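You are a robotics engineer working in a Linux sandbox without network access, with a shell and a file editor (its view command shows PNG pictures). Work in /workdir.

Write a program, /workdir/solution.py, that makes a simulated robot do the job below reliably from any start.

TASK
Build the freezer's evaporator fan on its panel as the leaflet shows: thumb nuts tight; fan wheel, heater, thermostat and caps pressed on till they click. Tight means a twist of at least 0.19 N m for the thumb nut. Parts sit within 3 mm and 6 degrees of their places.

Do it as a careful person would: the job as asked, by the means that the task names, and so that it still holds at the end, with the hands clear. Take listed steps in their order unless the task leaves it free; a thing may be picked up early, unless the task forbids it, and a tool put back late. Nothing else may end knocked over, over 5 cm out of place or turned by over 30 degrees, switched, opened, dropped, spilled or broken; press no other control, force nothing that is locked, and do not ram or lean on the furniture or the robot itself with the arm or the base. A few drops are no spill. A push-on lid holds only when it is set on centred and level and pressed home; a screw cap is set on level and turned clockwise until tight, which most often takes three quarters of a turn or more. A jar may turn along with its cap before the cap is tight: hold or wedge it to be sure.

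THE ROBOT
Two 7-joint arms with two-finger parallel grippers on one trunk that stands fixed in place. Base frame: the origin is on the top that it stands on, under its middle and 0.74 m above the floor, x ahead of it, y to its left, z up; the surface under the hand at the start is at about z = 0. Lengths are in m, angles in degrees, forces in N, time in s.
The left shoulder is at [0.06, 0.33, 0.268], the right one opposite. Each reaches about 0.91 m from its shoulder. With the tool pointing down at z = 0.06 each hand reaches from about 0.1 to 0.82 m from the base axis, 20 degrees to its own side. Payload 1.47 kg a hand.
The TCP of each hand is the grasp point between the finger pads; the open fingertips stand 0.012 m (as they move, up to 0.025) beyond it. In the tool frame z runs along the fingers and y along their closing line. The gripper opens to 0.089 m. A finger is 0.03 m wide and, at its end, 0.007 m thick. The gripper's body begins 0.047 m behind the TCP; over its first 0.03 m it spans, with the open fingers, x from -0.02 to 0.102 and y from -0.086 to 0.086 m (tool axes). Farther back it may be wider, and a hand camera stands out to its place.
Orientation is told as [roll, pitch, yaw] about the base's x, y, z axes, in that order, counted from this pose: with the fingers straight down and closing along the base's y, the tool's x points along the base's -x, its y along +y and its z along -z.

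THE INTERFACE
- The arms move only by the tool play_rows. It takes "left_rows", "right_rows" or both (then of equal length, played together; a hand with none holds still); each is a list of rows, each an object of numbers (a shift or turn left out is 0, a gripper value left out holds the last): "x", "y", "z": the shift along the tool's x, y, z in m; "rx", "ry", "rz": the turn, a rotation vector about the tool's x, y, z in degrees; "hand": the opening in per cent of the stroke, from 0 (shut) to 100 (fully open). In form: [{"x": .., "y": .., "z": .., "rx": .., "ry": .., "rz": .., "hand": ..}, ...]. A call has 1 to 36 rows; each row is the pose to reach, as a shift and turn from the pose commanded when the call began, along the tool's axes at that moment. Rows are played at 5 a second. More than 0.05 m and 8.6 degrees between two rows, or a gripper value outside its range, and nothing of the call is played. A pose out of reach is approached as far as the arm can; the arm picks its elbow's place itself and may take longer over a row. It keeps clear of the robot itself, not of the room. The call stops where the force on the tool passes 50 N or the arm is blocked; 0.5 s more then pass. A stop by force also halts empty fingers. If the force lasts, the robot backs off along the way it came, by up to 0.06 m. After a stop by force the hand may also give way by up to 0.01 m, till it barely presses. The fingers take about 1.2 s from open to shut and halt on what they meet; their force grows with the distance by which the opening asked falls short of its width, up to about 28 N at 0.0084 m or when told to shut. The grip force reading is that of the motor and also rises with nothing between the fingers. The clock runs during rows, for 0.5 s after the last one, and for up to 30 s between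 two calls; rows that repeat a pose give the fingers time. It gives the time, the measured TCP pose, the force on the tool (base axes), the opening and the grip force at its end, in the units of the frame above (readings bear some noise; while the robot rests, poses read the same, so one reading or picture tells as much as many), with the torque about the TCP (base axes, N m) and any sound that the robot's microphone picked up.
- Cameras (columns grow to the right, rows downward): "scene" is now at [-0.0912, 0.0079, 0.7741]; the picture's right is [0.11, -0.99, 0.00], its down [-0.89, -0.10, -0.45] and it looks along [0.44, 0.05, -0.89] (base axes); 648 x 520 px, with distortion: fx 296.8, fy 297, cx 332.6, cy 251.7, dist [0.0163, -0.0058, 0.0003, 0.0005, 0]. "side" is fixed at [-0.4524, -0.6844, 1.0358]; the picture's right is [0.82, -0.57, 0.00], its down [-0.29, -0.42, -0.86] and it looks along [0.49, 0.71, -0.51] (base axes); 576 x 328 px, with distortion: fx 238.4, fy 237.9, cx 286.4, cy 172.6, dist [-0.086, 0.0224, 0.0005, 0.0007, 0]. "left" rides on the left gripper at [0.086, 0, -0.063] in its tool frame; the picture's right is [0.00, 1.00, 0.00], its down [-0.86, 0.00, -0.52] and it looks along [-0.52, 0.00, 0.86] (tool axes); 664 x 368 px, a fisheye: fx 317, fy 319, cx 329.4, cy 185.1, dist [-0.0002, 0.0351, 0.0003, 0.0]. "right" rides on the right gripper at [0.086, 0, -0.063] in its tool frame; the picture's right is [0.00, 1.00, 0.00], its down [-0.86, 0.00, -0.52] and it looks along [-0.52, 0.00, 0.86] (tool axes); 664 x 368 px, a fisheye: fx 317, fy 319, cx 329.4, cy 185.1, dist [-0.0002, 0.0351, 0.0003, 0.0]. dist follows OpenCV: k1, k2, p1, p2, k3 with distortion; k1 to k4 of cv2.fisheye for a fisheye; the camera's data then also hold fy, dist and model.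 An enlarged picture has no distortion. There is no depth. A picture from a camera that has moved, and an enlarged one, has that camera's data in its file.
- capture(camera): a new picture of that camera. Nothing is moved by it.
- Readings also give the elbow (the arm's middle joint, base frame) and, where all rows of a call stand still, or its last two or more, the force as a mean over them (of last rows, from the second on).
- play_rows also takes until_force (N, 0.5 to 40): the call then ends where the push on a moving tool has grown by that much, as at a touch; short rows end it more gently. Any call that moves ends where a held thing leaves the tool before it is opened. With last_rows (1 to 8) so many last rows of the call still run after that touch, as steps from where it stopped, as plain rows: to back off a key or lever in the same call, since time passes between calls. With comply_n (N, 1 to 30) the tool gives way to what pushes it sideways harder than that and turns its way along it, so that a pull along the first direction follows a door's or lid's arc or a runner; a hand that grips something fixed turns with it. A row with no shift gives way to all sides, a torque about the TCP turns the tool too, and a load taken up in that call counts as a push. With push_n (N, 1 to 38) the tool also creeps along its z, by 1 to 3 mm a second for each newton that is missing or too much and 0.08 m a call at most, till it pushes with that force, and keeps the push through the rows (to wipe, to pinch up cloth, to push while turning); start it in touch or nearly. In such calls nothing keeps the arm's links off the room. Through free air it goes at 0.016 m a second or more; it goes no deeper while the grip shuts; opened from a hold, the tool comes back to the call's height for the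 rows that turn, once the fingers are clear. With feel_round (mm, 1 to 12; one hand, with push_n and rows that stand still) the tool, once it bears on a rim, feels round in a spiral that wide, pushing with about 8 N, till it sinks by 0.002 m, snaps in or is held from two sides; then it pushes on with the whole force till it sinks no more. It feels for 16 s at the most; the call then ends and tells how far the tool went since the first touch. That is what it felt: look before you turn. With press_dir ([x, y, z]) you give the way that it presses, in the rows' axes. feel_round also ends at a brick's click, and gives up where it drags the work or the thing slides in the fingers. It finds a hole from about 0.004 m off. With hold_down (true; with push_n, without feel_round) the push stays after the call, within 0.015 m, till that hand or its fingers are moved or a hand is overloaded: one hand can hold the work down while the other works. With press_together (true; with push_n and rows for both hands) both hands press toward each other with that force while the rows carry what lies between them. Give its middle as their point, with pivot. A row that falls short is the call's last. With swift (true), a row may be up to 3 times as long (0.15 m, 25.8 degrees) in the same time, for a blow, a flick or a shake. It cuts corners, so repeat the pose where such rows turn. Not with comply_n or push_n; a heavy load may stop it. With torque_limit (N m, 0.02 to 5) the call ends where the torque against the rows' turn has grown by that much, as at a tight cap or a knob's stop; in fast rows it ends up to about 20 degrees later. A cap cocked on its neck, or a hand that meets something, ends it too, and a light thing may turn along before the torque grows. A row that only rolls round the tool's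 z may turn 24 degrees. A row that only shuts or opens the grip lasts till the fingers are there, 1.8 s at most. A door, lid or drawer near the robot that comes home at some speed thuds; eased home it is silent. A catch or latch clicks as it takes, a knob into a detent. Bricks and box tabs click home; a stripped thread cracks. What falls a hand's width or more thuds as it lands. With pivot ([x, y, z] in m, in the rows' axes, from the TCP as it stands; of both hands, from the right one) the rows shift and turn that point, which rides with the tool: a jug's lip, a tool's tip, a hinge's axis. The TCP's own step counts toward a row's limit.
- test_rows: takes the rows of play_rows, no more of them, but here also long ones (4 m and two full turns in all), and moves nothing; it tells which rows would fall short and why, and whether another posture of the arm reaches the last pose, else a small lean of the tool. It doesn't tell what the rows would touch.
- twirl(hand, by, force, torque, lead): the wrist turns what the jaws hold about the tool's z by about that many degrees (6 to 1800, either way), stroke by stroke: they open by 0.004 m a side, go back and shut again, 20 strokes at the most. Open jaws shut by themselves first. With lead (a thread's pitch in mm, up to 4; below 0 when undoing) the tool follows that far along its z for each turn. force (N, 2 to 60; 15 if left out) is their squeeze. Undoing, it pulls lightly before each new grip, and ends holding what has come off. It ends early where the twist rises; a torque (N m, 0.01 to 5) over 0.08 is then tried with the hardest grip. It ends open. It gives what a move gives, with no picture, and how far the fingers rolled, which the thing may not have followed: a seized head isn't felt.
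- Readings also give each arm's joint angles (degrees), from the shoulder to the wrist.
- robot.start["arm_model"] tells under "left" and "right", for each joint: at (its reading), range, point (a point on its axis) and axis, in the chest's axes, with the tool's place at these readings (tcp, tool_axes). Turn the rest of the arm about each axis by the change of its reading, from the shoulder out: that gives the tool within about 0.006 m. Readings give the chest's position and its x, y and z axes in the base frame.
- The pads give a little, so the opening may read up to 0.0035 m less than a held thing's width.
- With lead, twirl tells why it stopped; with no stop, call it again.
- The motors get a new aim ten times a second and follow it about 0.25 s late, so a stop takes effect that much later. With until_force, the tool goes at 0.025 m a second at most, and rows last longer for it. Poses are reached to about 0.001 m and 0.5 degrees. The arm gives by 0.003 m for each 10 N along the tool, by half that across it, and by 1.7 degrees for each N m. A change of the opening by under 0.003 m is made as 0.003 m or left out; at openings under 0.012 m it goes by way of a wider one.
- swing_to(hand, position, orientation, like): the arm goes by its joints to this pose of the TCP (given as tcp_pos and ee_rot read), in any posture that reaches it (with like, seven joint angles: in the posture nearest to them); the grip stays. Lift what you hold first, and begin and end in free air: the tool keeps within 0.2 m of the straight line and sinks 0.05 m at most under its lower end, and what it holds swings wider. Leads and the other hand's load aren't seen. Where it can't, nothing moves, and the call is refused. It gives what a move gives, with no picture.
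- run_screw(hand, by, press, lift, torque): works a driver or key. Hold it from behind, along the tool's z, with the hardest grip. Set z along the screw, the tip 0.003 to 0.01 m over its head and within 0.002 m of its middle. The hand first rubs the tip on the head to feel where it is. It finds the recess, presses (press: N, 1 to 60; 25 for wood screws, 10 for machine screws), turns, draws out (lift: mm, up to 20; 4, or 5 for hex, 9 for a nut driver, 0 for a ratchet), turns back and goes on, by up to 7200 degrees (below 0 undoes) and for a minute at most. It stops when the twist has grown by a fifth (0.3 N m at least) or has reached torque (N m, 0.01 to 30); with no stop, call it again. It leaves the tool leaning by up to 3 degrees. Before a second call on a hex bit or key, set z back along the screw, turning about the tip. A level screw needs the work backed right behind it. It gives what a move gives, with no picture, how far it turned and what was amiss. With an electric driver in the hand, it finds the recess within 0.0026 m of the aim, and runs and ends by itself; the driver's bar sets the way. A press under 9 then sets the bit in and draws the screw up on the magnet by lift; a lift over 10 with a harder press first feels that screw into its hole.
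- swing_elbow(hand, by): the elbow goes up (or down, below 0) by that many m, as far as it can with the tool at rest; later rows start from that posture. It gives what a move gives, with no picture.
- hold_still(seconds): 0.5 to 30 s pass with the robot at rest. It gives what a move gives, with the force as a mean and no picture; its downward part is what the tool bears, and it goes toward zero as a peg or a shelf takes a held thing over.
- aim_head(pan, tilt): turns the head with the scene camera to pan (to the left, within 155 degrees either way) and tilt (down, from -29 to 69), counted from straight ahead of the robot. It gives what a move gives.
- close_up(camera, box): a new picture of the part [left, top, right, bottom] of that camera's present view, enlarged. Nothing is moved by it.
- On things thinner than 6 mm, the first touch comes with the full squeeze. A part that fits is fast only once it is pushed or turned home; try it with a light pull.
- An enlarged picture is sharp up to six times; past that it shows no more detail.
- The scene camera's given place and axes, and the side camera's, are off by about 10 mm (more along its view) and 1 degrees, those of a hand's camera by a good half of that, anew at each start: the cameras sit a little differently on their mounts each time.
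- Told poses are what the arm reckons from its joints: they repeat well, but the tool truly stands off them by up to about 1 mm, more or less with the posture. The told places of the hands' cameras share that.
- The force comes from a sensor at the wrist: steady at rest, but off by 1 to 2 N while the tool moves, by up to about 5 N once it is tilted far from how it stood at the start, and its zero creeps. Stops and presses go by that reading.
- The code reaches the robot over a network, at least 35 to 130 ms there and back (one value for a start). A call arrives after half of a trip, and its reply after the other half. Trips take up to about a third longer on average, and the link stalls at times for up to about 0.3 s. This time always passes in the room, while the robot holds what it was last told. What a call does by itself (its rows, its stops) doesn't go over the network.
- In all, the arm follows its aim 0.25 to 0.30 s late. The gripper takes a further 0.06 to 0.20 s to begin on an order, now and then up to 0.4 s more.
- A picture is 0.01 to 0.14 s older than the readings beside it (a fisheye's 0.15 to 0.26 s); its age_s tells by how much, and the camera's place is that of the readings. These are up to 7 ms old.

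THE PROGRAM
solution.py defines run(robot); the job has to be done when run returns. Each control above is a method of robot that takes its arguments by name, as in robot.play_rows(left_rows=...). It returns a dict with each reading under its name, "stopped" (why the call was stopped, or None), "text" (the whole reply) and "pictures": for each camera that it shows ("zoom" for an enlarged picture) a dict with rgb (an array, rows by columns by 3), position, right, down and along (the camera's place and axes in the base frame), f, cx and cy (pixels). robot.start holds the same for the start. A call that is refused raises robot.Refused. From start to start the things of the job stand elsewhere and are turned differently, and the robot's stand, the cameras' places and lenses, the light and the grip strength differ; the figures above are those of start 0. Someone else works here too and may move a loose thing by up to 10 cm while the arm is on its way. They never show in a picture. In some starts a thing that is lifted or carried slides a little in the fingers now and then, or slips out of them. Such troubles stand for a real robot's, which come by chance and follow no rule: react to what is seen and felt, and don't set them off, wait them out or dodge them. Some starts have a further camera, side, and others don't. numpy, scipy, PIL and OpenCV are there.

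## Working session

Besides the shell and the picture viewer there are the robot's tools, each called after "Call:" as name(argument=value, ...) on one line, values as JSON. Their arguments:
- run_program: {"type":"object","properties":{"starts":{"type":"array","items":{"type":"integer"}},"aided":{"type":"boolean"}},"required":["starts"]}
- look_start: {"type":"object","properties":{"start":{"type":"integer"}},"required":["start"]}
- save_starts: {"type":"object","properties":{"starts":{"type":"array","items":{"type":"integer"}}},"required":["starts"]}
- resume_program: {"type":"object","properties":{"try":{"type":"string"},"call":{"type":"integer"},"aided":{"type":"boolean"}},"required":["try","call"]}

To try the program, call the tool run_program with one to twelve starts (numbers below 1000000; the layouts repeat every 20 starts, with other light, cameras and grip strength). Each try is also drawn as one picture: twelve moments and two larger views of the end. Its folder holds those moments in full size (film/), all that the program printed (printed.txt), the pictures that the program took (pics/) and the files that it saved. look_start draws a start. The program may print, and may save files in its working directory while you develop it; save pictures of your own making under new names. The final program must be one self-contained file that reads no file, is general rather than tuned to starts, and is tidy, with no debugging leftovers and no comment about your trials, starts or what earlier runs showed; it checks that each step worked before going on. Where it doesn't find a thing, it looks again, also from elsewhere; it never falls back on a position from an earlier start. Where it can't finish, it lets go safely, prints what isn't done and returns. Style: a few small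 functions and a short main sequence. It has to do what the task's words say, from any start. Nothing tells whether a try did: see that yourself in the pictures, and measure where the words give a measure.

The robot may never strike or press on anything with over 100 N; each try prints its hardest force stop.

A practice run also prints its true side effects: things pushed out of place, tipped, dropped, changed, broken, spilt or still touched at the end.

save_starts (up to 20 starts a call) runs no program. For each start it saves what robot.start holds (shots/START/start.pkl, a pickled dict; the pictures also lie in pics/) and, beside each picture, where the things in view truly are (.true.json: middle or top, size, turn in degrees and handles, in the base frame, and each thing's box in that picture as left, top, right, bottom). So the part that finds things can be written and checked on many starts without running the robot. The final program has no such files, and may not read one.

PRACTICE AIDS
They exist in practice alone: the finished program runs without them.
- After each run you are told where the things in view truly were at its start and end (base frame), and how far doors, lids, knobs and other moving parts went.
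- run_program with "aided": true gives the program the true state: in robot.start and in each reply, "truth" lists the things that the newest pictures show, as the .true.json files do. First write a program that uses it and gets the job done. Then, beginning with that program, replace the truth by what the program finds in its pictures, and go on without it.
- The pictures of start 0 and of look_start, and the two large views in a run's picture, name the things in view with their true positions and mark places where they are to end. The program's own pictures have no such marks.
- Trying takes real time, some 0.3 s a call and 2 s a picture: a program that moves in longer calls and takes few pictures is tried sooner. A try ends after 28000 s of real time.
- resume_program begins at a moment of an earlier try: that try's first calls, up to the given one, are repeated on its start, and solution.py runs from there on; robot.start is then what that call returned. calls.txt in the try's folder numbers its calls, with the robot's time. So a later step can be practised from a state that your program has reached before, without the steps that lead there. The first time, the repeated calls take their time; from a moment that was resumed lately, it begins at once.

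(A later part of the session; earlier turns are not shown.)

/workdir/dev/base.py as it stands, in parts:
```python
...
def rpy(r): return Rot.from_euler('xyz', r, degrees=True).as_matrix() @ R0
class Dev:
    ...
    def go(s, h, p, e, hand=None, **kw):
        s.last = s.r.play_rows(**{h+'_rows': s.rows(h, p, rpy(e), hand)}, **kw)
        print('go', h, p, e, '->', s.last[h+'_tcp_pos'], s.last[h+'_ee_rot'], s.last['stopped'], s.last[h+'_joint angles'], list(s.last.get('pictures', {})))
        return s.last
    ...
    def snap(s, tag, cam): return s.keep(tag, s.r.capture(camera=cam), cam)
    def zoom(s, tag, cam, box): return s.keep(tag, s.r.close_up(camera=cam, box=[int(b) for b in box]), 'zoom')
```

View /workdir/viz/leaf0.png

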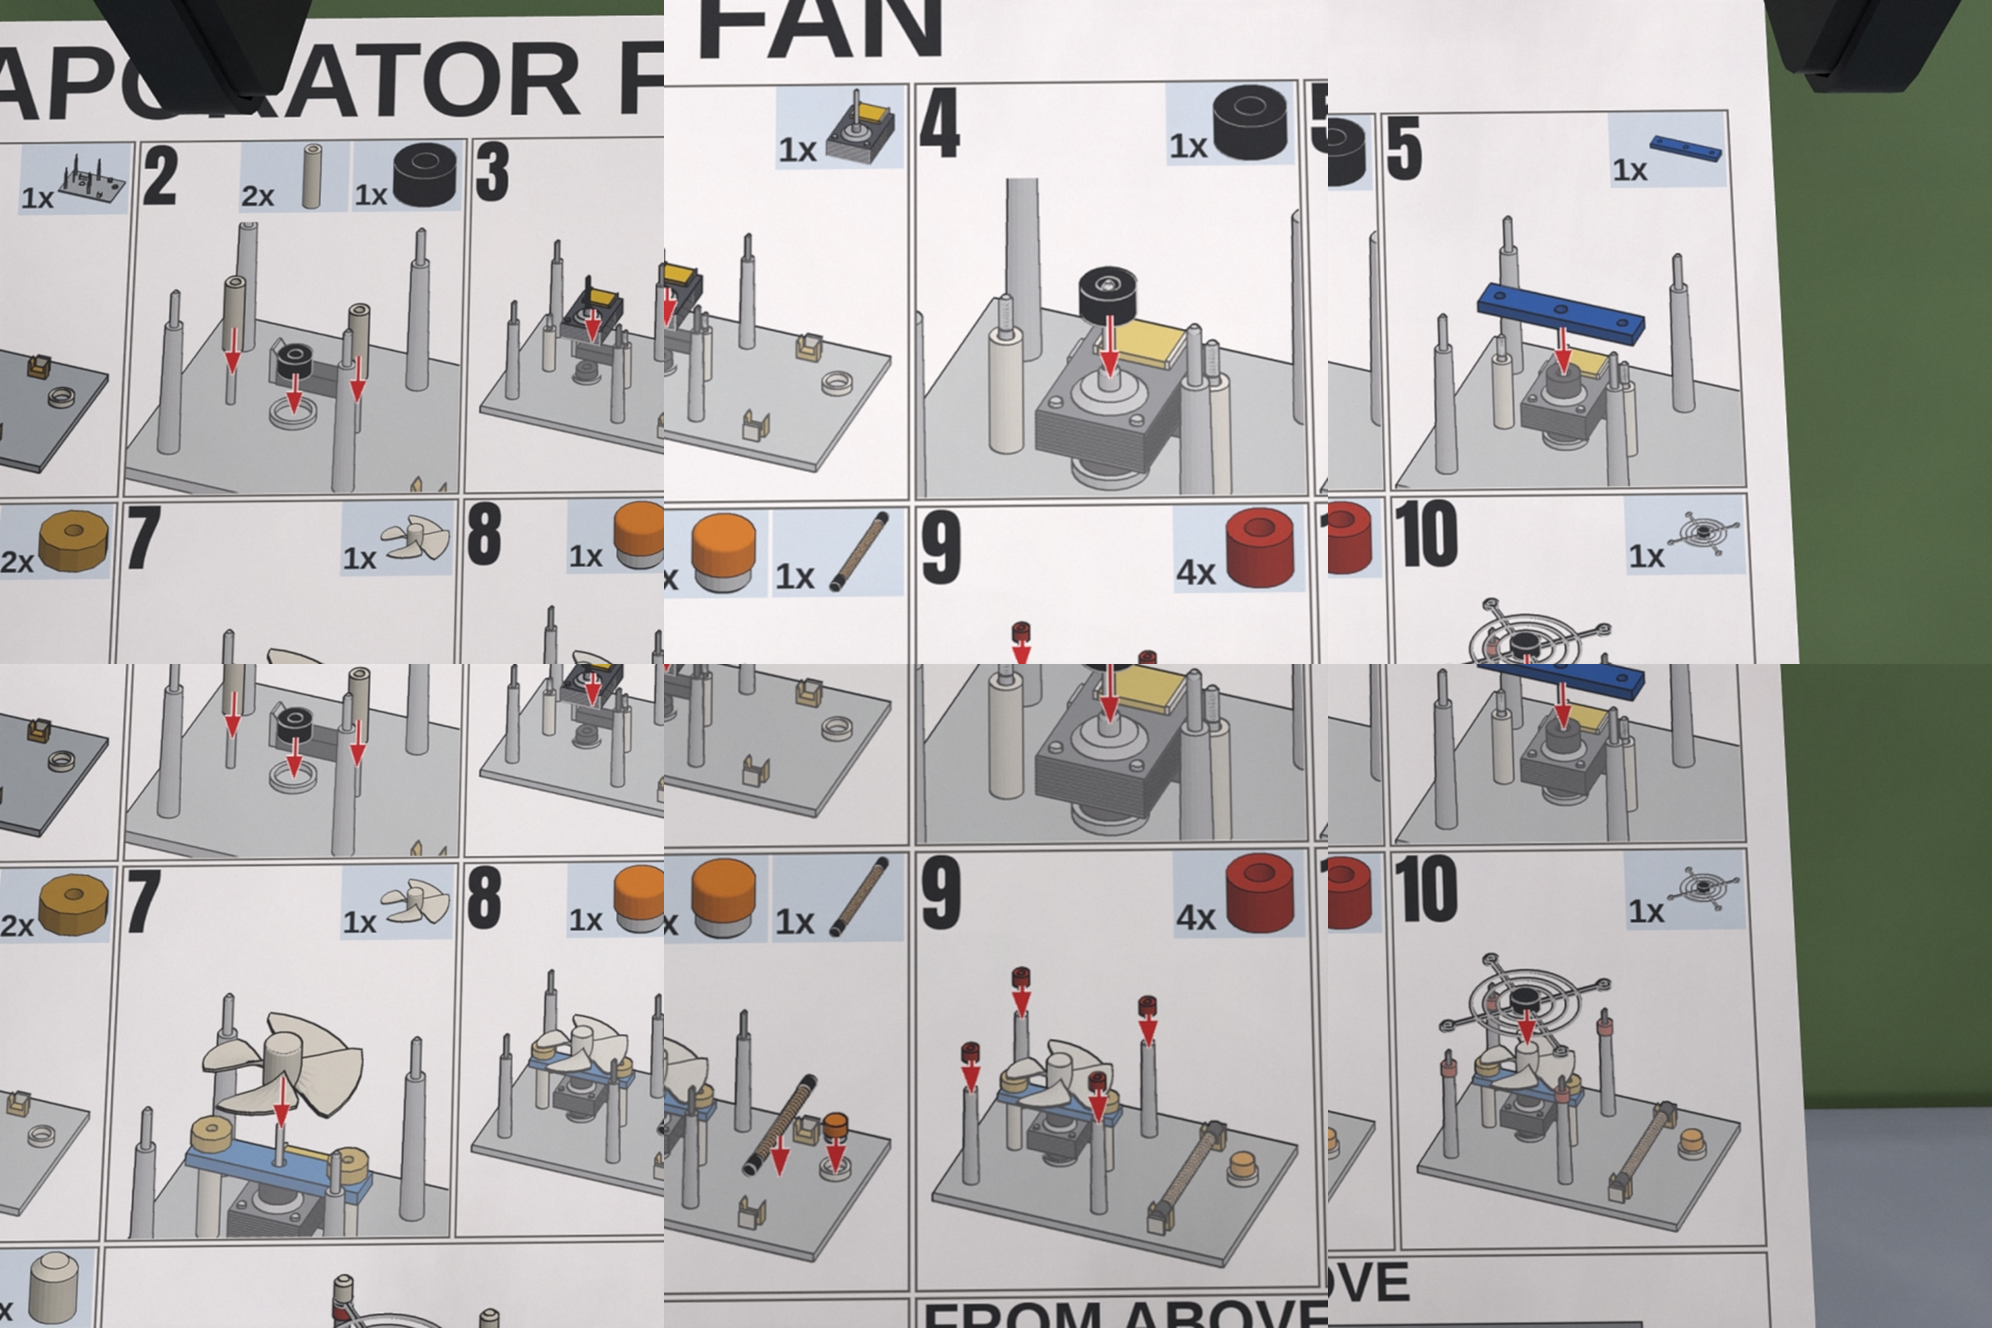

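View /workdir/viz/leaf1.png

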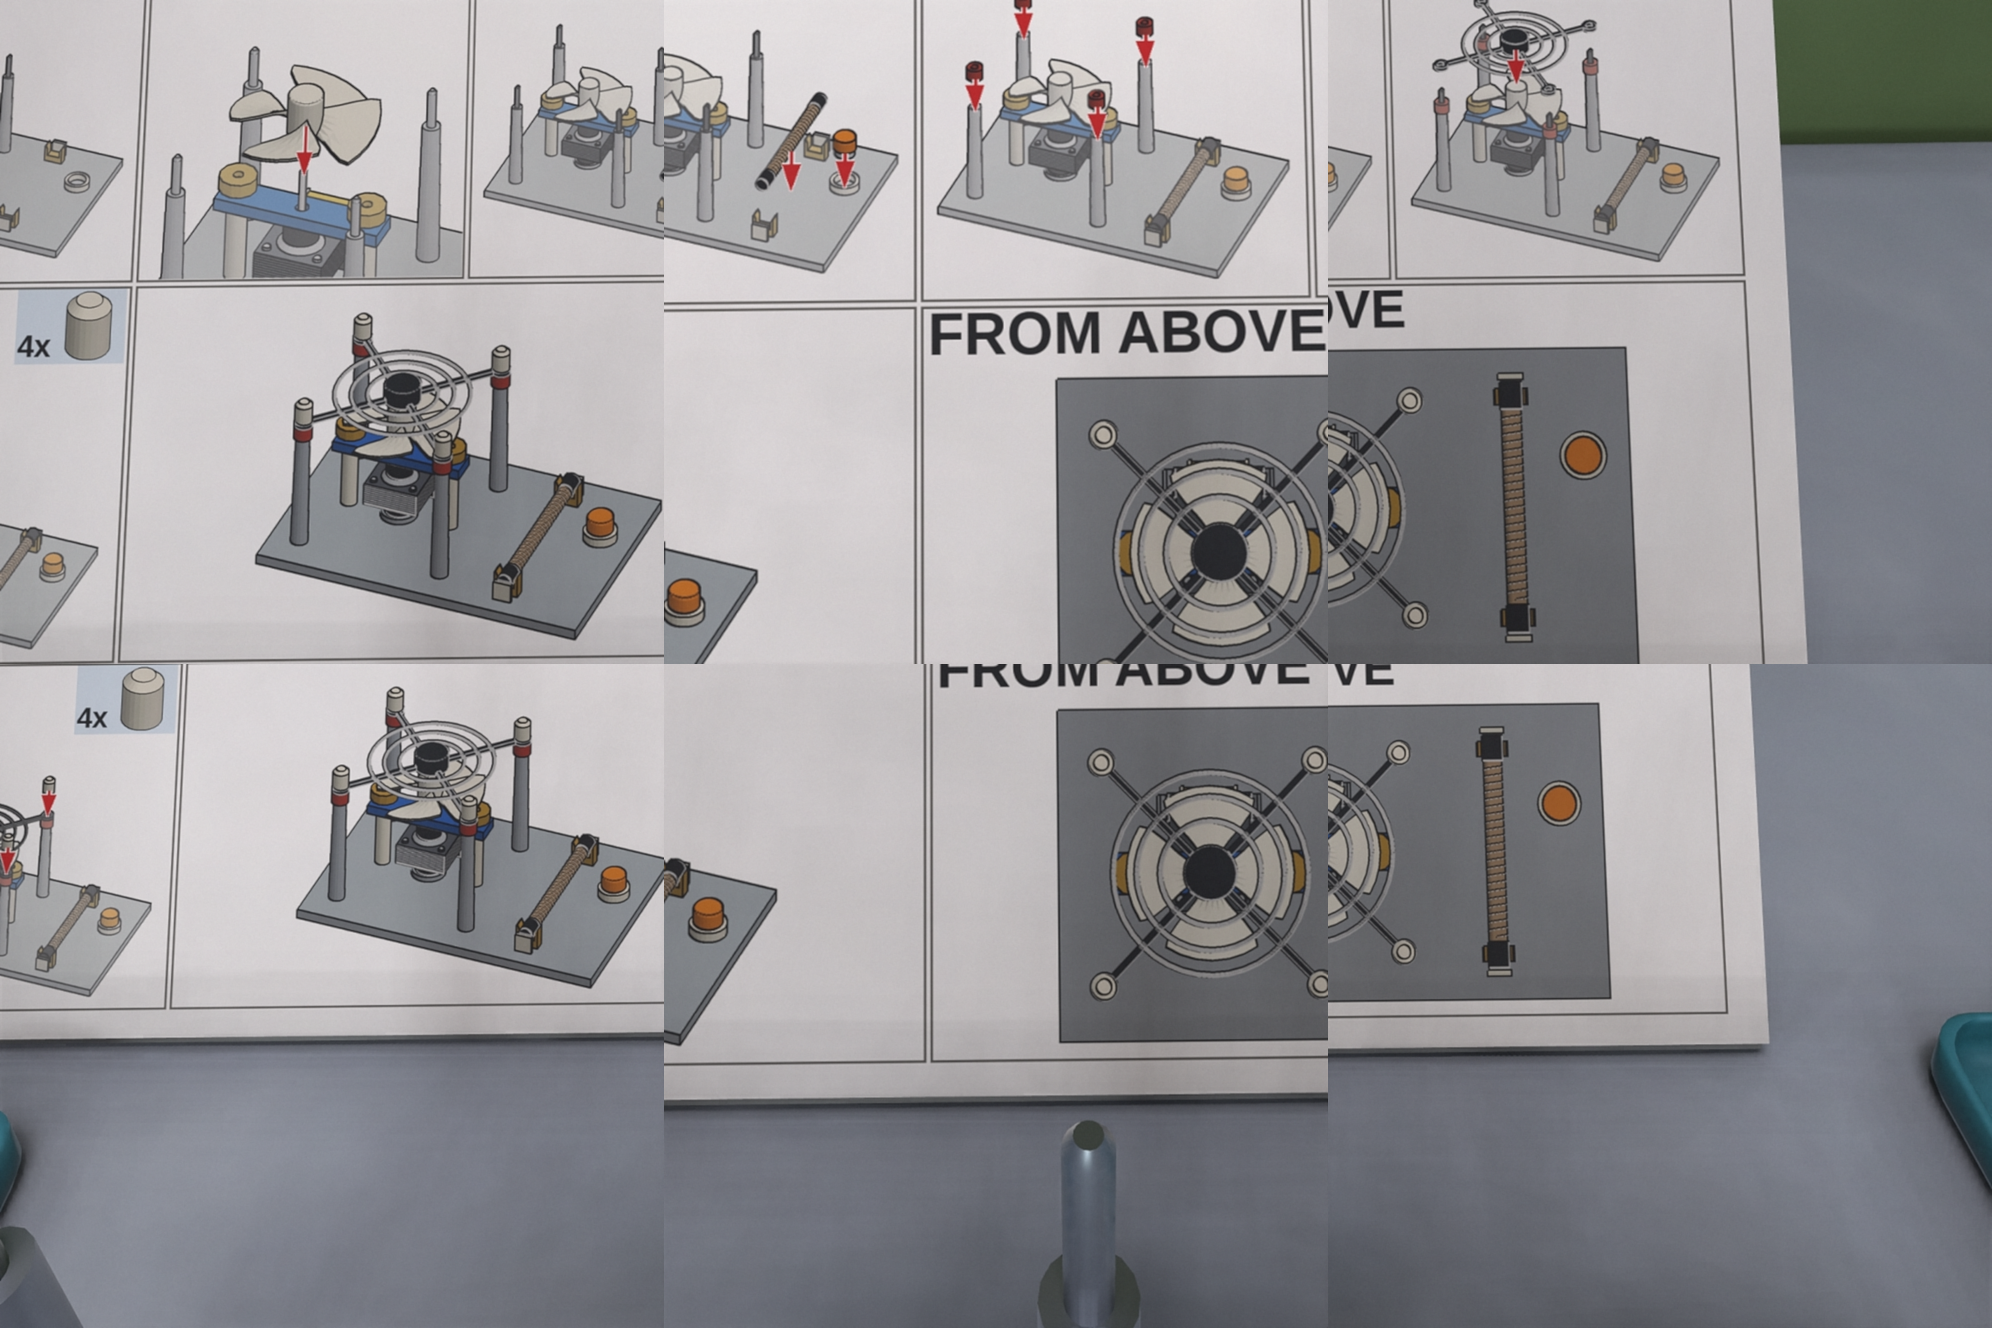

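```bash
cd /workdir; cat runs/003_start3/pics/00{4,5,6,9}_*.json; cat dev/base.py > solution.py; cat >> solution.py <<'EOF'
def look(d, h, tag, target, dist, e, zooms=((152, 4, 512, 364),)):
    R = rpy(e)
    cam = np.array([0.086, 0, -0.063]); al = np.array([-0.5166, 0, 0.8562])
    p = np.array(target) - R @ (cam + al*dist)
    d.go(h, p, e)
    d.snap(tag, h)
    for i, b in enumerate(zooms): d.zoom(f'{tag}_z{i}', h, b)
def run(robot):
    d = Dev(robot)
    d.go('left', [0.36, 0.33, 0.30], [0, 0, 0])
    Z = ((212, 64, 452, 304),)
    look(d, 'right', 'p0', [0.294, 0.031, 0.0], 0.36, [0, 31, 0], Z+((150, 60, 330, 240), (330, 60, 510, 240)))
    look(d, 'right', 'p1', [0.294, 0.031, 0.0], 0.36, [0, 0, 0], Z+((150, 60, 330, 240), (330, 60, 510, 240)))
    look(d, 'right', 'p2', [0.294, 0.031, 0.0], 0.36, [0, 0, 60], Z)
    look(d, 'right', 'p3', [0.294, 0.031, 0.0], 0.36, [0, 0, 120], Z)
    look(d, 'right', 'p4', [0.294, 0.031, 0.0], 0.36, [0, 0, 180], Z)
    look(d, 'right', 'r0', [0.30, -0.28, 0.0], 0.32, [0, 0, 90], Z)
    look(d, 'right', 'r1', [0.30, -0.28, 0.0], 0.32, [0, 31, 0], Z)
    look(d, 'right', 'r2', [0.30, -0.28, 0.0], 0.32, [0, 0, 0], Z)
    look(d, 'left', 'l0', [0.30, 0.36, 0.0], 0.32, [0, 0, 0], Z)
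    look(d, 'left', 'l1', [0.30, 0.36, 0.0], 0.32, [0, 31, 0], Z)
    look(d, 'left', 'l2', [0.30, 0.36, 0.0], 0.32, [0, 0, -90], Z)
EOF
```

```text
{"position": [0.253, 0.0311, 0.3049], "right": [0.0019, 1.0, 0.0075], "down": [0.4058, -0.0077, 0.9139], "along": [0.9139, 0.0013, -0.4058], "f": 317.0, "cx": 329.4, "cy": 185.1, "fy": 319.0, "dist": [-0.0002, 0.0351, 0.0003, 0.0], "model": "fisheye", "age_s": 0.202}{"position": [0.253, 0.031, 0.3049], "right": [0.0021, 1.0, 0.0078], "down": [0.4057, -0.008, 0.9139], "along": [0.9139, 0.0013, -0.4057], "f": 1309.5, "cx": 813.0, "cy": 1048.8, "age_s": 0.208}{"position": [0.2529, 0.0311, 0.3047], "right": [0.002, 1.0, 0.0077], "down": [0.4056, -0.0079, 0.914], "along": [0.914, 0.0014, -0.4056], "f": 1483.3, "cx": 825.6, "cy": 177.7, "age_s": 0.21}cat: 'runs/003_start3/pics/004_*.json': No such file or directory
```

Call:
run_program(starts=[3])

```text
start 3: the program ran to its end; ended at 29 s after 38 calls; force stops 0; side effects: none; picture: runs/004_start3/film.png
truly, at the start (base frame, m): fan panel middle [0.294, 0.031, 0.073], turned -87.0 degrees; motor bush middle [0.312, 0.434, 0.011], turned -81.0 degrees; motor bush middle [0.321, 0.377, 0.011], turned -81.0 degrees; fan motor middle [0.367, 0.298, 0.053], turned -81.0 degrees; long spacer middle [0.371, 0.445, 0.032], turned -81.0 degrees; long spacer middle [0.379, 0.39, 0.032], turned -81.0 degrees; motor strap middle [0.221, 0.301, 0.009], turned -81.0 degrees; fan guard middle [0.376, -0.24, 0.012], turned -90.0 degrees; red grommet middle [0.251, -0.379, 0.01], turned -62.0 degrees; red grommet middle [0.238, -0.332, 0.01], turned -115.0 degrees; red grommet middle [0.221, -0.298, 0.01], turned -90.0 degrees; red grommet middle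 [0.184, -0.296, 0.01], turned 157.0 degrees; thumb nut middle [0.255, 0.422, 0.011], turned -81.0 degrees; thumb nut middle [0.2, 0.414, 0.011], turned -81.0 degrees; evaporator fan wheel middle [0.22, -0.214, 0.019], turned -90.0 degrees; push cap middle [0.271, 0.339, 0.014], turned -81.0 degrees
truly, at the end (base frame, m): fan panel middle [0.294, 0.031, 0.073], turned -87.0 degrees; motor bush middle [0.312, 0.434, 0.011], turned -81.0 degrees; motor bush middle [0.321, 0.377, 0.011], turned -81.0 degrees; fan motor middle [0.367, 0.298, 0.053], turned -81.0 degrees; long spacer middle [0.371, 0.445, 0.032], turned -81.0 degrees; long spacer middle [0.379, 0.39, 0.032], turned -81.0 degrees; motor strap middle [0.221, 0.301, 0.009], turned -81.0 degrees; fan guard middle [0.376, -0.24, 0.012], turned -90.0 degrees; red grommet middle [0.251, -0.379, 0.01], turned -62.0 degrees; red grommet middle [0.238, -0.332, 0.01], turned -115.0 degrees; red grommet middle [0.221, -0.298, 0.01], turned -90.0 degrees; red grommet middle [0.184, -0.296, 0.01], turned 157.0 degrees; thumb nut middle [0.255, 0.422, 0.011], turned -81.0 degrees; thumb nut middle [0.2, 0.414, 0.011], turned -81.0 degrees; evaporator fan wheel middle [0.22, -0.214, 0.019], turned -90.0 degrees; push cap middle [0.271, 0.339, 0.014], turned -81.0 degrees
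go left [0.36, 0.33, 0.3] [0, 0, 0] -> [0.3595, 0.3301, 0.2997] [0.0, -0.1, -0.2] None [69.3, -58.3, -43.2, 133.7, -35.8, 94.8, -140.6] []
go right [0.33460766 0.031      0.2616963 ] [0, 31, 0] -> [0.3343, 0.0317, 0.2613] [-0.2, 30.9, 0.0] None [38.0, 14.0, 4.4, 94.8, 19.2, 94.9, -139.9] []
go right [0.194024 0.031    0.245232] [0, 0, 0] -> [0.1941, 0.0304, 0.2456] [0.1, 0.1, -0.2] None [48.9, -18.0, 18.6, 131.4, 6.4, 65.8, -115.7] []
go right [ 0.244012   -0.05558176  0.245232  ] [0, 0, 60] -> [0.2442, -0.0556, 0.2452] [0.1, -0.2, 60.3] None [77.4, -29.8, -18.3, 140.5, -9.6, 68.2, -175.3] []
go right [ 0.343988   -0.05558176  0.245232  ] [0, 0, 120] -> [0.324, -0.0568, 0.2456] [0.0, 0.1, 107.6] None [175.0, -111.1, -36.5, 122.4, -79.8, 145.8, -175.4] []
go right [0.393976 0.031    0.245232] [0, 0, 180] -> [0.323, -0.0558, 0.2456] [0.0, 0.1, 107.6] None [175.1, -111.0, -36.6, 122.4, -79.8, 145.7, -175.2] []
go right [ 0.3      -0.359312  0.210984] [0, 0, 90] -> [0.3103, -0.226, 0.227] [0.1, -0.1, 97.7] None [140.0, -115.9, -36.1, 140.8, -61.4, 142.8, -175.7] []
go right [ 0.34068114 -0.28        0.22169729] [0, 31, 0] -> [0.3398, -0.2804, 0.222] [-0.5, 31.0, -0.7] None [116.4, -92.8, -61.7, 120.3, -43.5, 127.8, -102.3] []
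go right [ 0.220688 -0.28      0.210984] [0, 0, 0] -> [0.221, -0.2803, 0.2102] [-0.2, -0.2, 0.3] None [42.4, -73.4, -17.8, 165.5, -17.3, 87.2, -142.3] []
go left [0.220688 0.36     0.210984] [0, 0, 0] -> [0.2324, 0.3571, 0.2179] [0.1, 0.0, -0.1] None [50.7, -87.2, -34.5, 160.6, -35.6, 103.2, -140.5] []
go left [0.34068114 0.36       0.22169729] [0, 31, 0] -> [0.3415, 0.36, 0.2222] [-0.2, 30.9, 0.0] None [84.5, -47.7, -71.4, 124.6, -28.9, 105.4, -147.2] []
go left [0.3      0.439312 0.210984] [0, 0, -90] -> [0.311, 0.4164, 0.2151] [-5.2, 7.9, -65.4] None [106.0, -115.9, -38.3, 137.2, -58.7, 151.0, -175.5] []
```

```bash
cd /workdir; cat > dev/mont.py <<'EOF'
import sys,cv2,numpy as np
out,cols,*fs=sys.argv[1:]; cols=int(cols)
ims=[cv2.imread(f) for f in fs]
H=max(i.shape[0] for i in ims); W=max(i.shape[1] for i in ims)
ims=[cv2.copyMakeBorder(i,0,H-i.shape[0],0,W-i.shape[1],0) for i in ims]
while len(ims)%cols: ims.append(np.zeros_like(ims[0]))
cv2.imwrite(out,np.vstack([np.hstack(ims[r:r+cols]) for r in range(0,len(ims),cols)]))
EOF
cd runs/004_start3; python3 ../../dev/mont.py ../../viz/a.png 3 p0_z0.png p0_z1.png p0_z2.png p1_z0.png p1_z1.png p1_z2.png;  python3 ../../dev/mont.py ../../viz/b.png 3 r1_z0.png r2_z0.png p2_z0.png l0_z0.png l1_z0.png l2_z0.png
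```

```text
(no output)
```

View /workdir/viz/a.png

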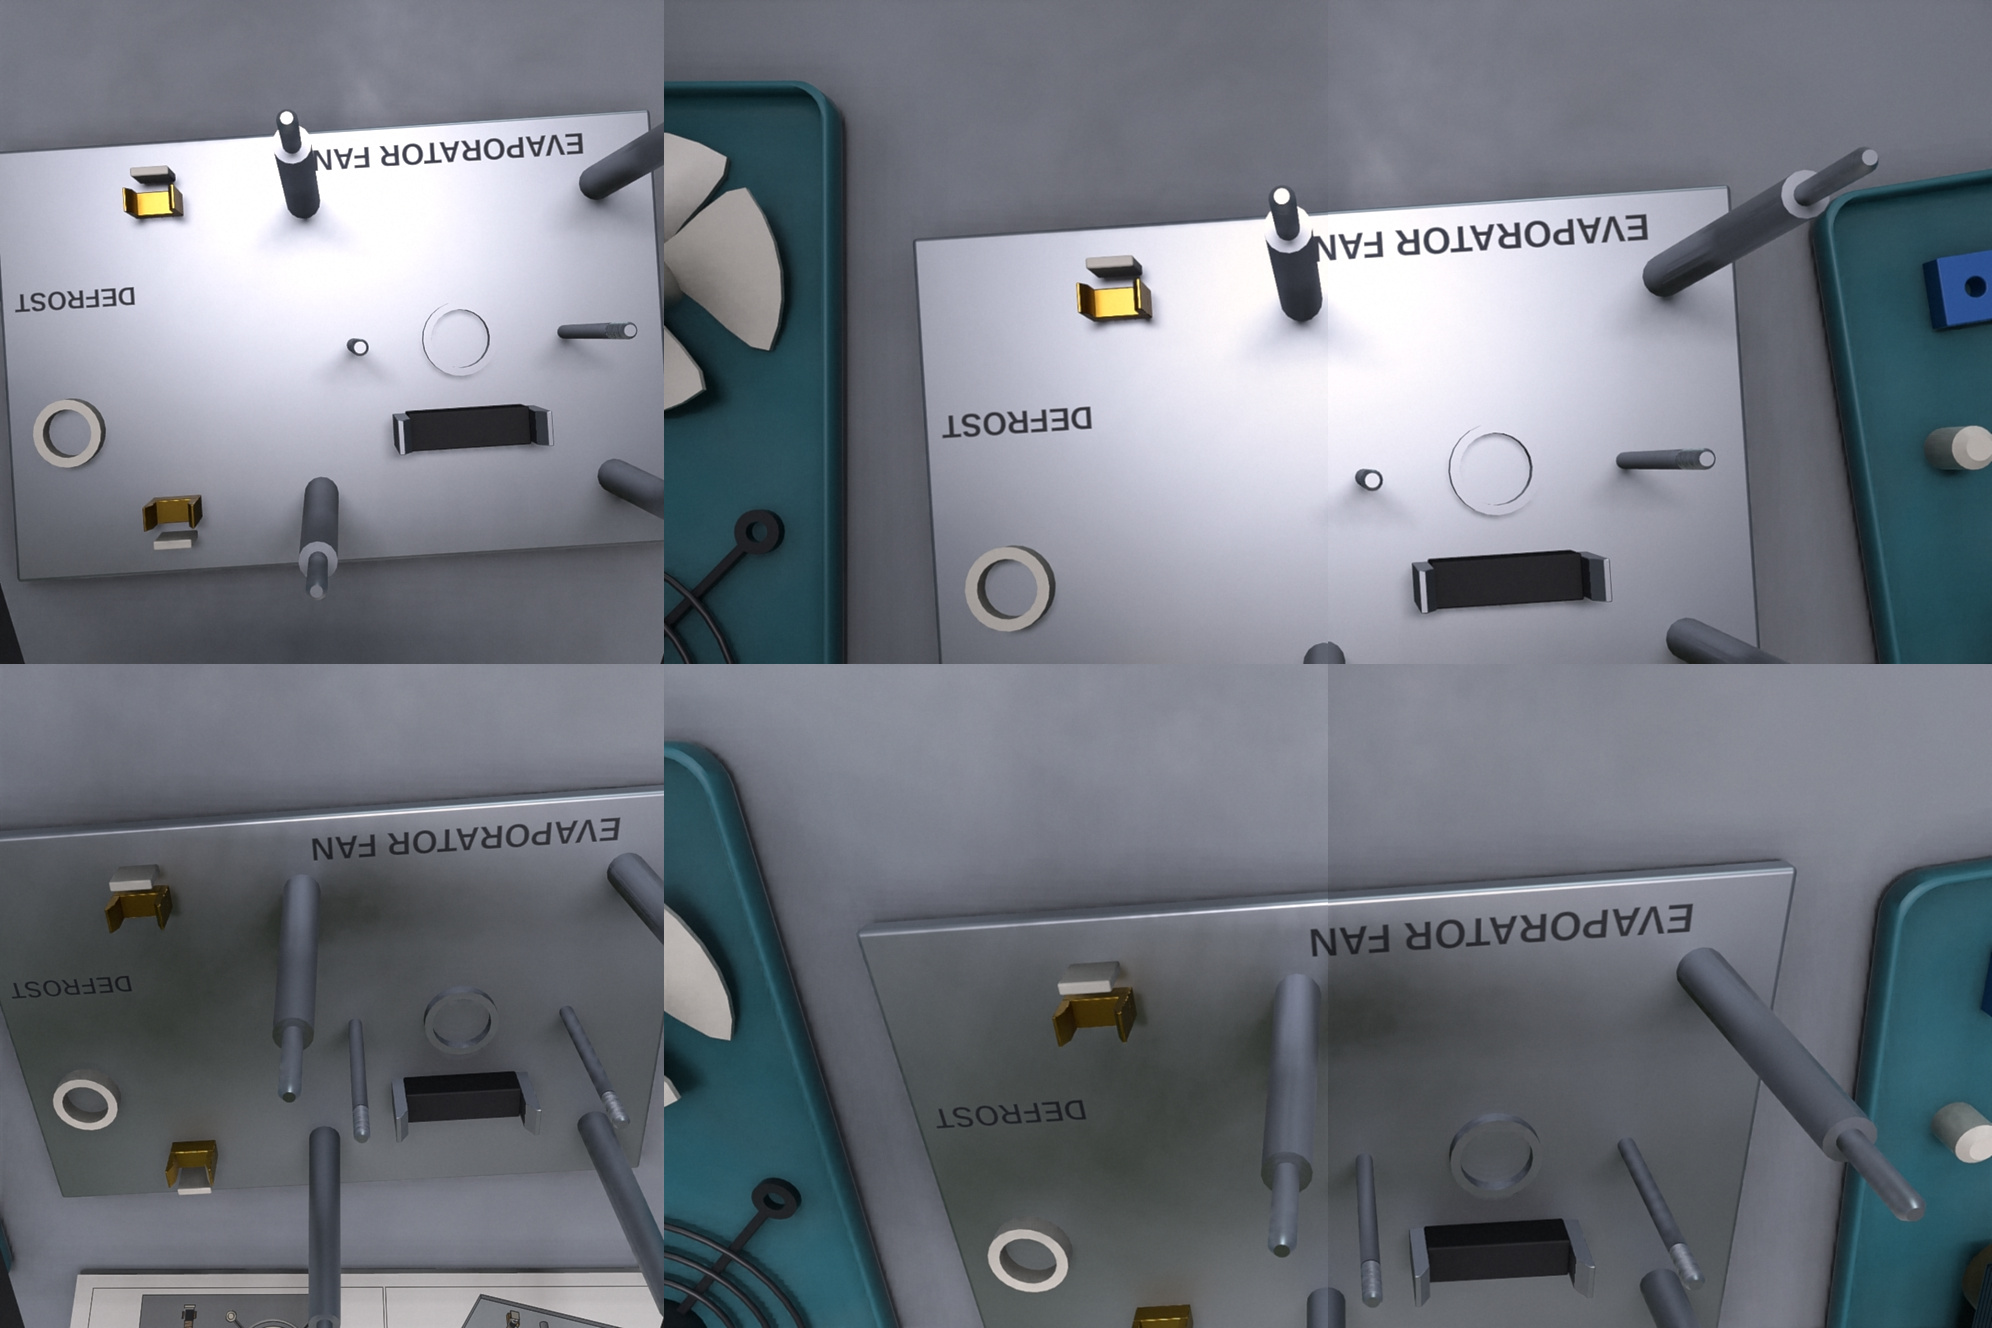

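View /workdir/viz/b.png

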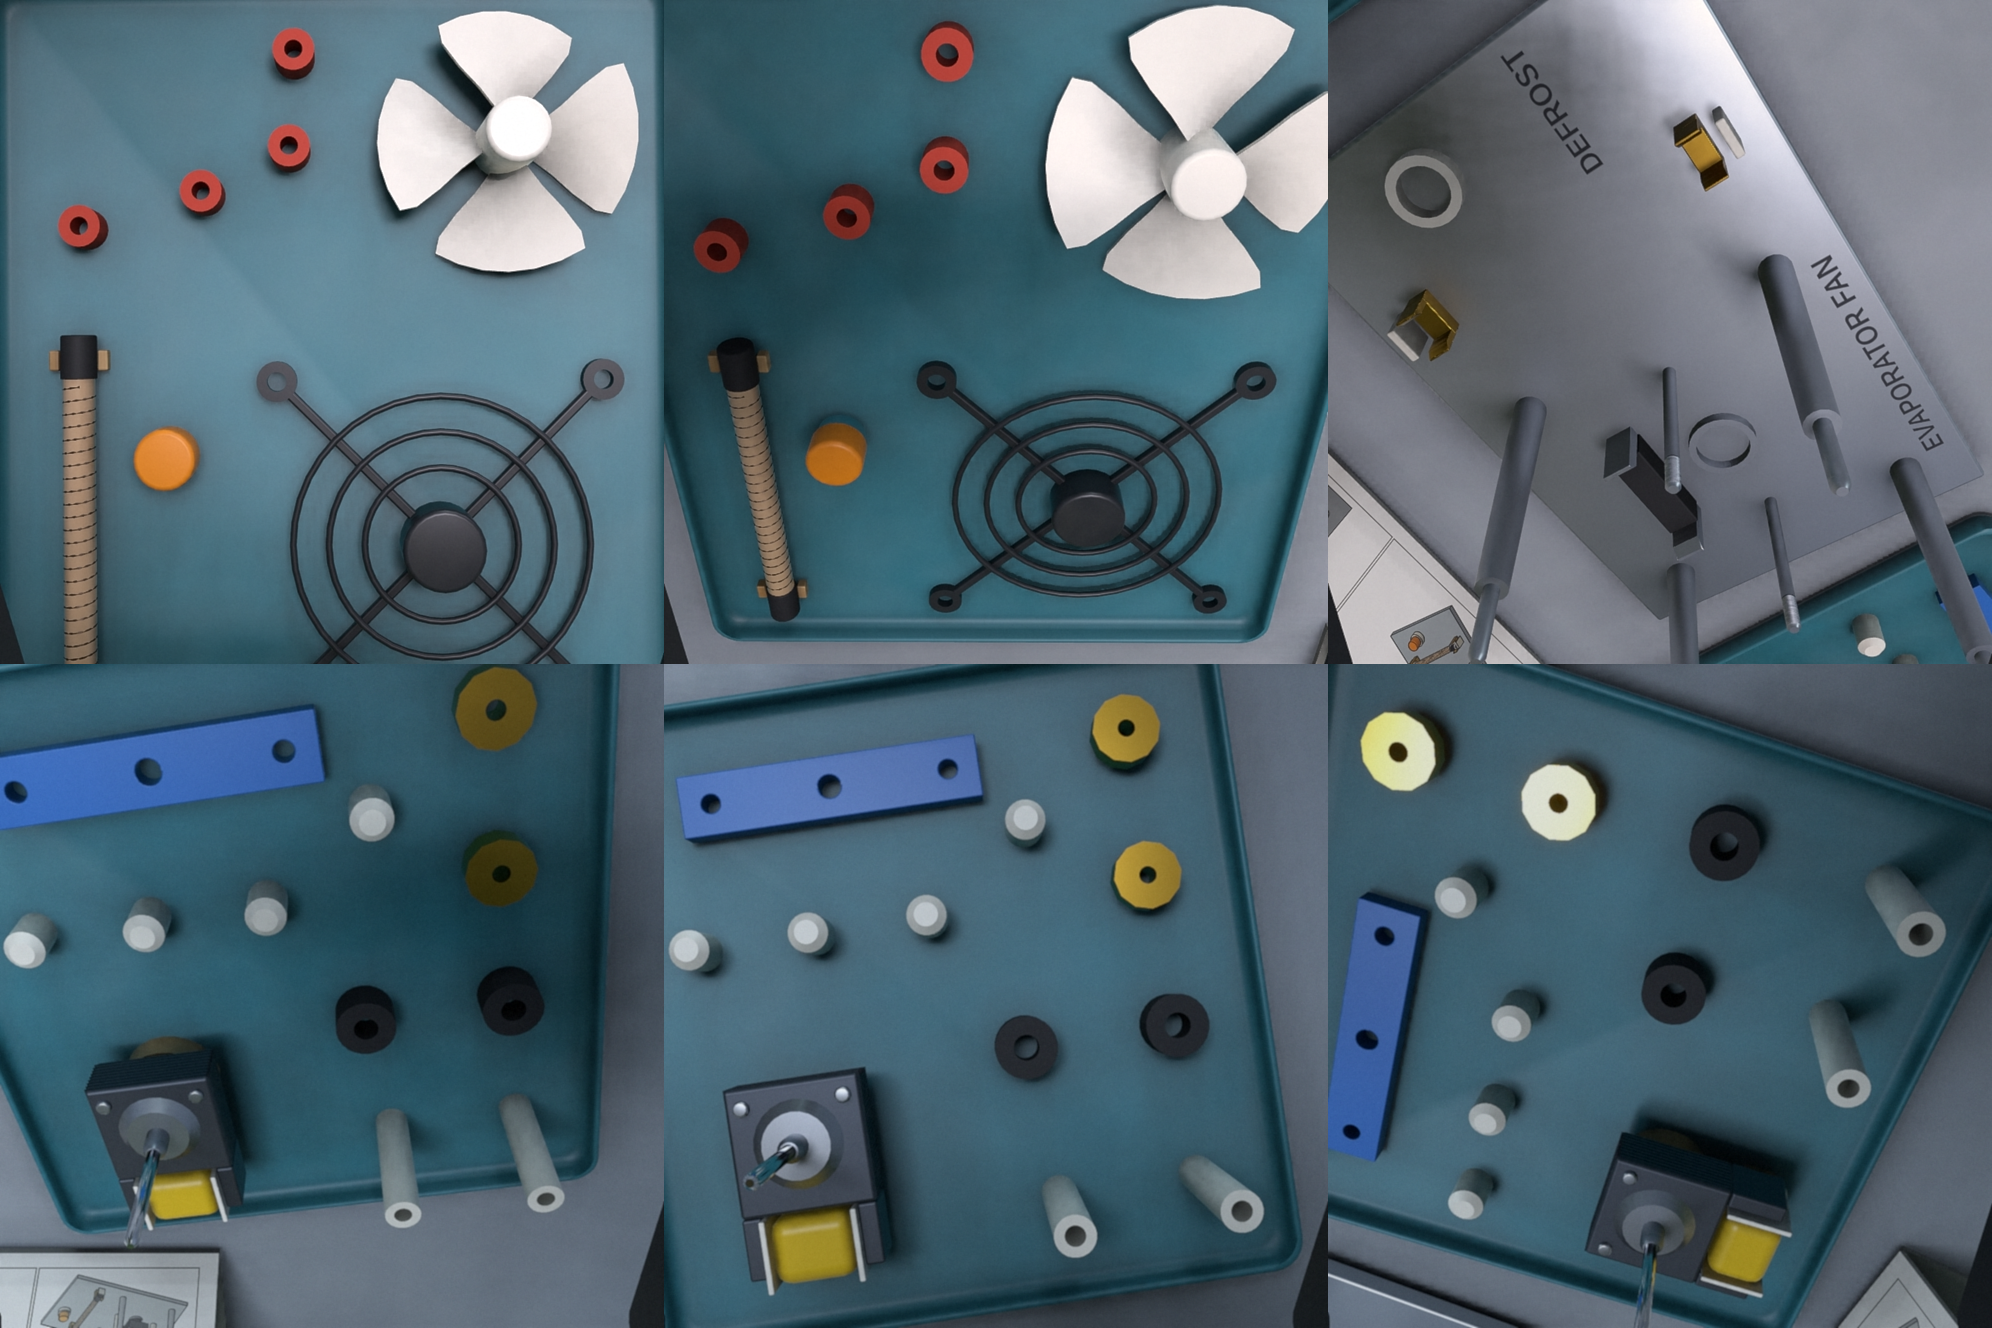

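```bash
cd /workdir; python3 - <<'EOF'
import pickle,glob,numpy as np,sys
sys.path.insert(0,'dev')
from base import *
np.set_printoptions(precision=4,suppress=True,linewidth=200)
def rel(pic,st,h):
    p=np.array(st[h+'_tcp_pos']);R=rpy(st[h+'_ee_rot'])
    C=np.c_[pic['right'],pic['down'],pic['along']]
    return R.T@(pic['position']-p), (R.T@C)[:,2], (R.T@C)[:,0]
for f in sorted(glob.glob('runs/004_start3/[plr]?.pkl')):
    pic,st=pickle.load(open(f,'rb')); h='left' if '/l' in f else 'right'
    print(f[-6:],*rel(pic,st,h))
for i in range(5):
    s=pickle.load(open(f'shots/{i}/start.pkl','rb'))
    for h in ('left','right'): print(i,h,*rel(s['pictures'][h],s,h))
# zero configuration
for i in (0,3):
  s=pickle.load(open(f'shots/{i}/start.pkl','rb'))
  for h in ('left','right'):
    m=s['arm_model'][h]; P=np.array(m['point']);A=np.array(m['axis']);t=np.array(m['tcp']);T=np.array(m['tool_axes']).T
    for j in range(7):
        Rj=Rot.from_rotvec(-A[j]*np.radians(m['at'][j])).as_matrix(); o=P[j].copy()
        P[j+1:]=(P[j+1:]-o)@Rj.T+o;A[j+1:]=A[j+1:]@Rj.T;t=Rj@(t-o)+o;T=Rj@T
    print(h);print(np.c_[P,A]);print(t);print(T)
EOF
```

```text
l0.pkl [ 0.0847 -0.0008 -0.0639] [-0.5162  0.0012  0.8565] [ 0.0006  1.     -0.001 ]
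l1.pkl [ 0.0855 -0.0001 -0.0642] [-0.517   0.0007  0.856 ] [ 0.0004  1.     -0.0005]
l2.pkl [ 0.0849  0.0005 -0.0642] [-0.5139  0.0001  0.8579] [-0.0005  1.     -0.0005]
p0.pkl [ 0.0872  0.0004 -0.0639] [-0.5154  0.0013  0.8569] [-0.0003  1.     -0.0017]
p1.pkl [ 0.0869  0.0007 -0.0641] [-0.5164  0.0009  0.8564] [ 0.0002  1.     -0.0009]
p2.pkl [ 0.0858  0.0006 -0.0642] [-0.5167 -0.0006  0.8561] [-0.0025  1.     -0.0008]
p3.pkl [ 0.0854  0.0006 -0.0643] [-0.5169  0.0002  0.856 ] [-0.0009  0.9999 -0.0008]
p4.pkl [ 0.0854  0.0005 -0.0643] [-0.5169  0.0006  0.856 ] [-0.0007  1.     -0.0011]
r0.pkl [ 0.0852  0.0011 -0.0646] [-0.5137 -0.0009  0.8579] [-0.0015  0.9999  0.0001]
r1.pkl [ 0.0874  0.0004 -0.0638] [-0.5173  0.0011  0.8558] [ 0.0002  1.     -0.0011]
r2.pkl [ 0.0866  0.0002 -0.0646] [-0.5145  0.0018  0.8575] [ 0.0014  1.     -0.0013]
0 left [ 0.0874  0.0012 -0.0642] [-0.5168  0.0011  0.8561] [ 0.0002  1.     -0.0012]
0 right [ 0.0859 -0.001  -0.064 ] [-0.5166  0.0012  0.8562] [ 0.0008  1.     -0.0008]
1 left [ 0.0858 -0.001  -0.0638] [-0.5166  0.0014  0.8562] [ 0.0012  1.     -0.0007]
1 right [ 0.0861  0.0007 -0.0639] [-0.5177  0.002   0.8556] [ 0.0013  1.     -0.0014]
2 left [ 0.0861 -0.0011 -0.0638] [-0.5177 -0.0007  0.8556] [-0.0005  1.      0.0004]
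2 right [ 0.086   0.0004 -0.0639] [-0.5174  0.0003  0.8558] [-0.0008  1.     -0.0008]
3 left [ 0.0846 -0.0005 -0.0639] [-0.5166 -0.0004  0.8562] [-0.0004  1.      0.    ]
3 right [ 0.0871  0.0005 -0.0641] [-0.517   0.0002  0.8559] [-0.0003  1.     -0.0004]
4 left [ 0.0895  0.0013 -0.0621] [-0.5175 -0.0001  0.8557] [-0.002   1.     -0.0011]
4 right [ 0.0865 -0.0008 -0.0644] [-0.5172 -0.0002  0.8559] [-0.0011  1.     -0.0005]
left
[[ 0.06    0.33    0.      0.      0.     -1.    ]
 [ 0.06    0.33    0.      0.      1.      0.    ]
 [ 0.06    0.33    0.293  -0.     -0.     -1.    ]
 [ 0.1125  0.33    0.293  -0.      1.      0.    ]
 [ 0.0351  0.33    0.6355 -0.0001  0.     -1.    ]
 [ 0.0351  0.33    0.6355  0.      1.      0.0001]
 [-0.0409  0.33    0.7325 -0.      0.0001 -1.    ]]
[-0.0409  0.3299  0.8823]
[[-1.     -0.0001  0.    ]
 [ 0.0001 -1.     -0.0001]
 [ 0.     -0.0001  1.    ]]
right
[[ 0.06   -0.33    0.      0.      0.      1.    ]
 [ 0.06   -0.33    0.      0.      1.      0.    ]
 [ 0.06   -0.33    0.2931 -0.      0.      1.    ]
 [ 0.1125 -0.33    0.293   0.0001  1.      0.    ]
 [ 0.0351 -0.33    0.6355  0.0002 -0.0001  1.    ]
 [ 0.0351 -0.33    0.6355  0.0001  1.      0.0001]
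 [-0.041  -0.3301  0.7325  0.0003 -0.      1.    ]]
[-0.041  -0.3301  0.8823]
[[-1.     -0.      0.0003]
 [ 0.     -1.     -0.    ]
 [ 0.0003 -0.      1.    ]]
left
[[ 0.06    0.33    0.      0.      0.     -1.    ]
 [ 0.06    0.33    0.      0.      1.      0.    ]
 [ 0.06    0.33    0.293   0.      0.     -1.    ]
 [ 0.1125  0.33    0.293  -0.0001  1.      0.    ]
 [ 0.0351  0.33    0.6355  0.0001  0.0001 -1.    ]
 [ 0.0351  0.33    0.6355 -0.0001  1.      0.0001]
 [-0.0409  0.33    0.7324 -0.      0.0001 -1.    ]]
[-0.041   0.33    0.8822]
[[-1.     -0.      0.    ]
 [ 0.0001 -1.     -0.0001]
 [ 0.     -0.0001  1.    ]]
right
[[ 0.06   -0.33    0.      0.      0.      1.    ]
 [ 0.06   -0.33    0.      0.0001  1.      0.    ]
 [ 0.06   -0.33    0.293  -0.0001 -0.      1.    ]
 [ 0.1125 -0.3299  0.293   0.      1.     -0.    ]
 [ 0.0349 -0.33    0.6355  0.0001  0.      1.    ]
 [ 0.0349 -0.33    0.6355  0.0001  1.     -0.    ]
 [-0.0411 -0.33    0.7326  0.0001  0.0001  1.    ]]
[-0.0412 -0.33    0.8824]
[[-1.      0.0001  0.0001]
 [-0.0001 -1.      0.0001]
 [ 0.0001  0.      1.    ]]
```

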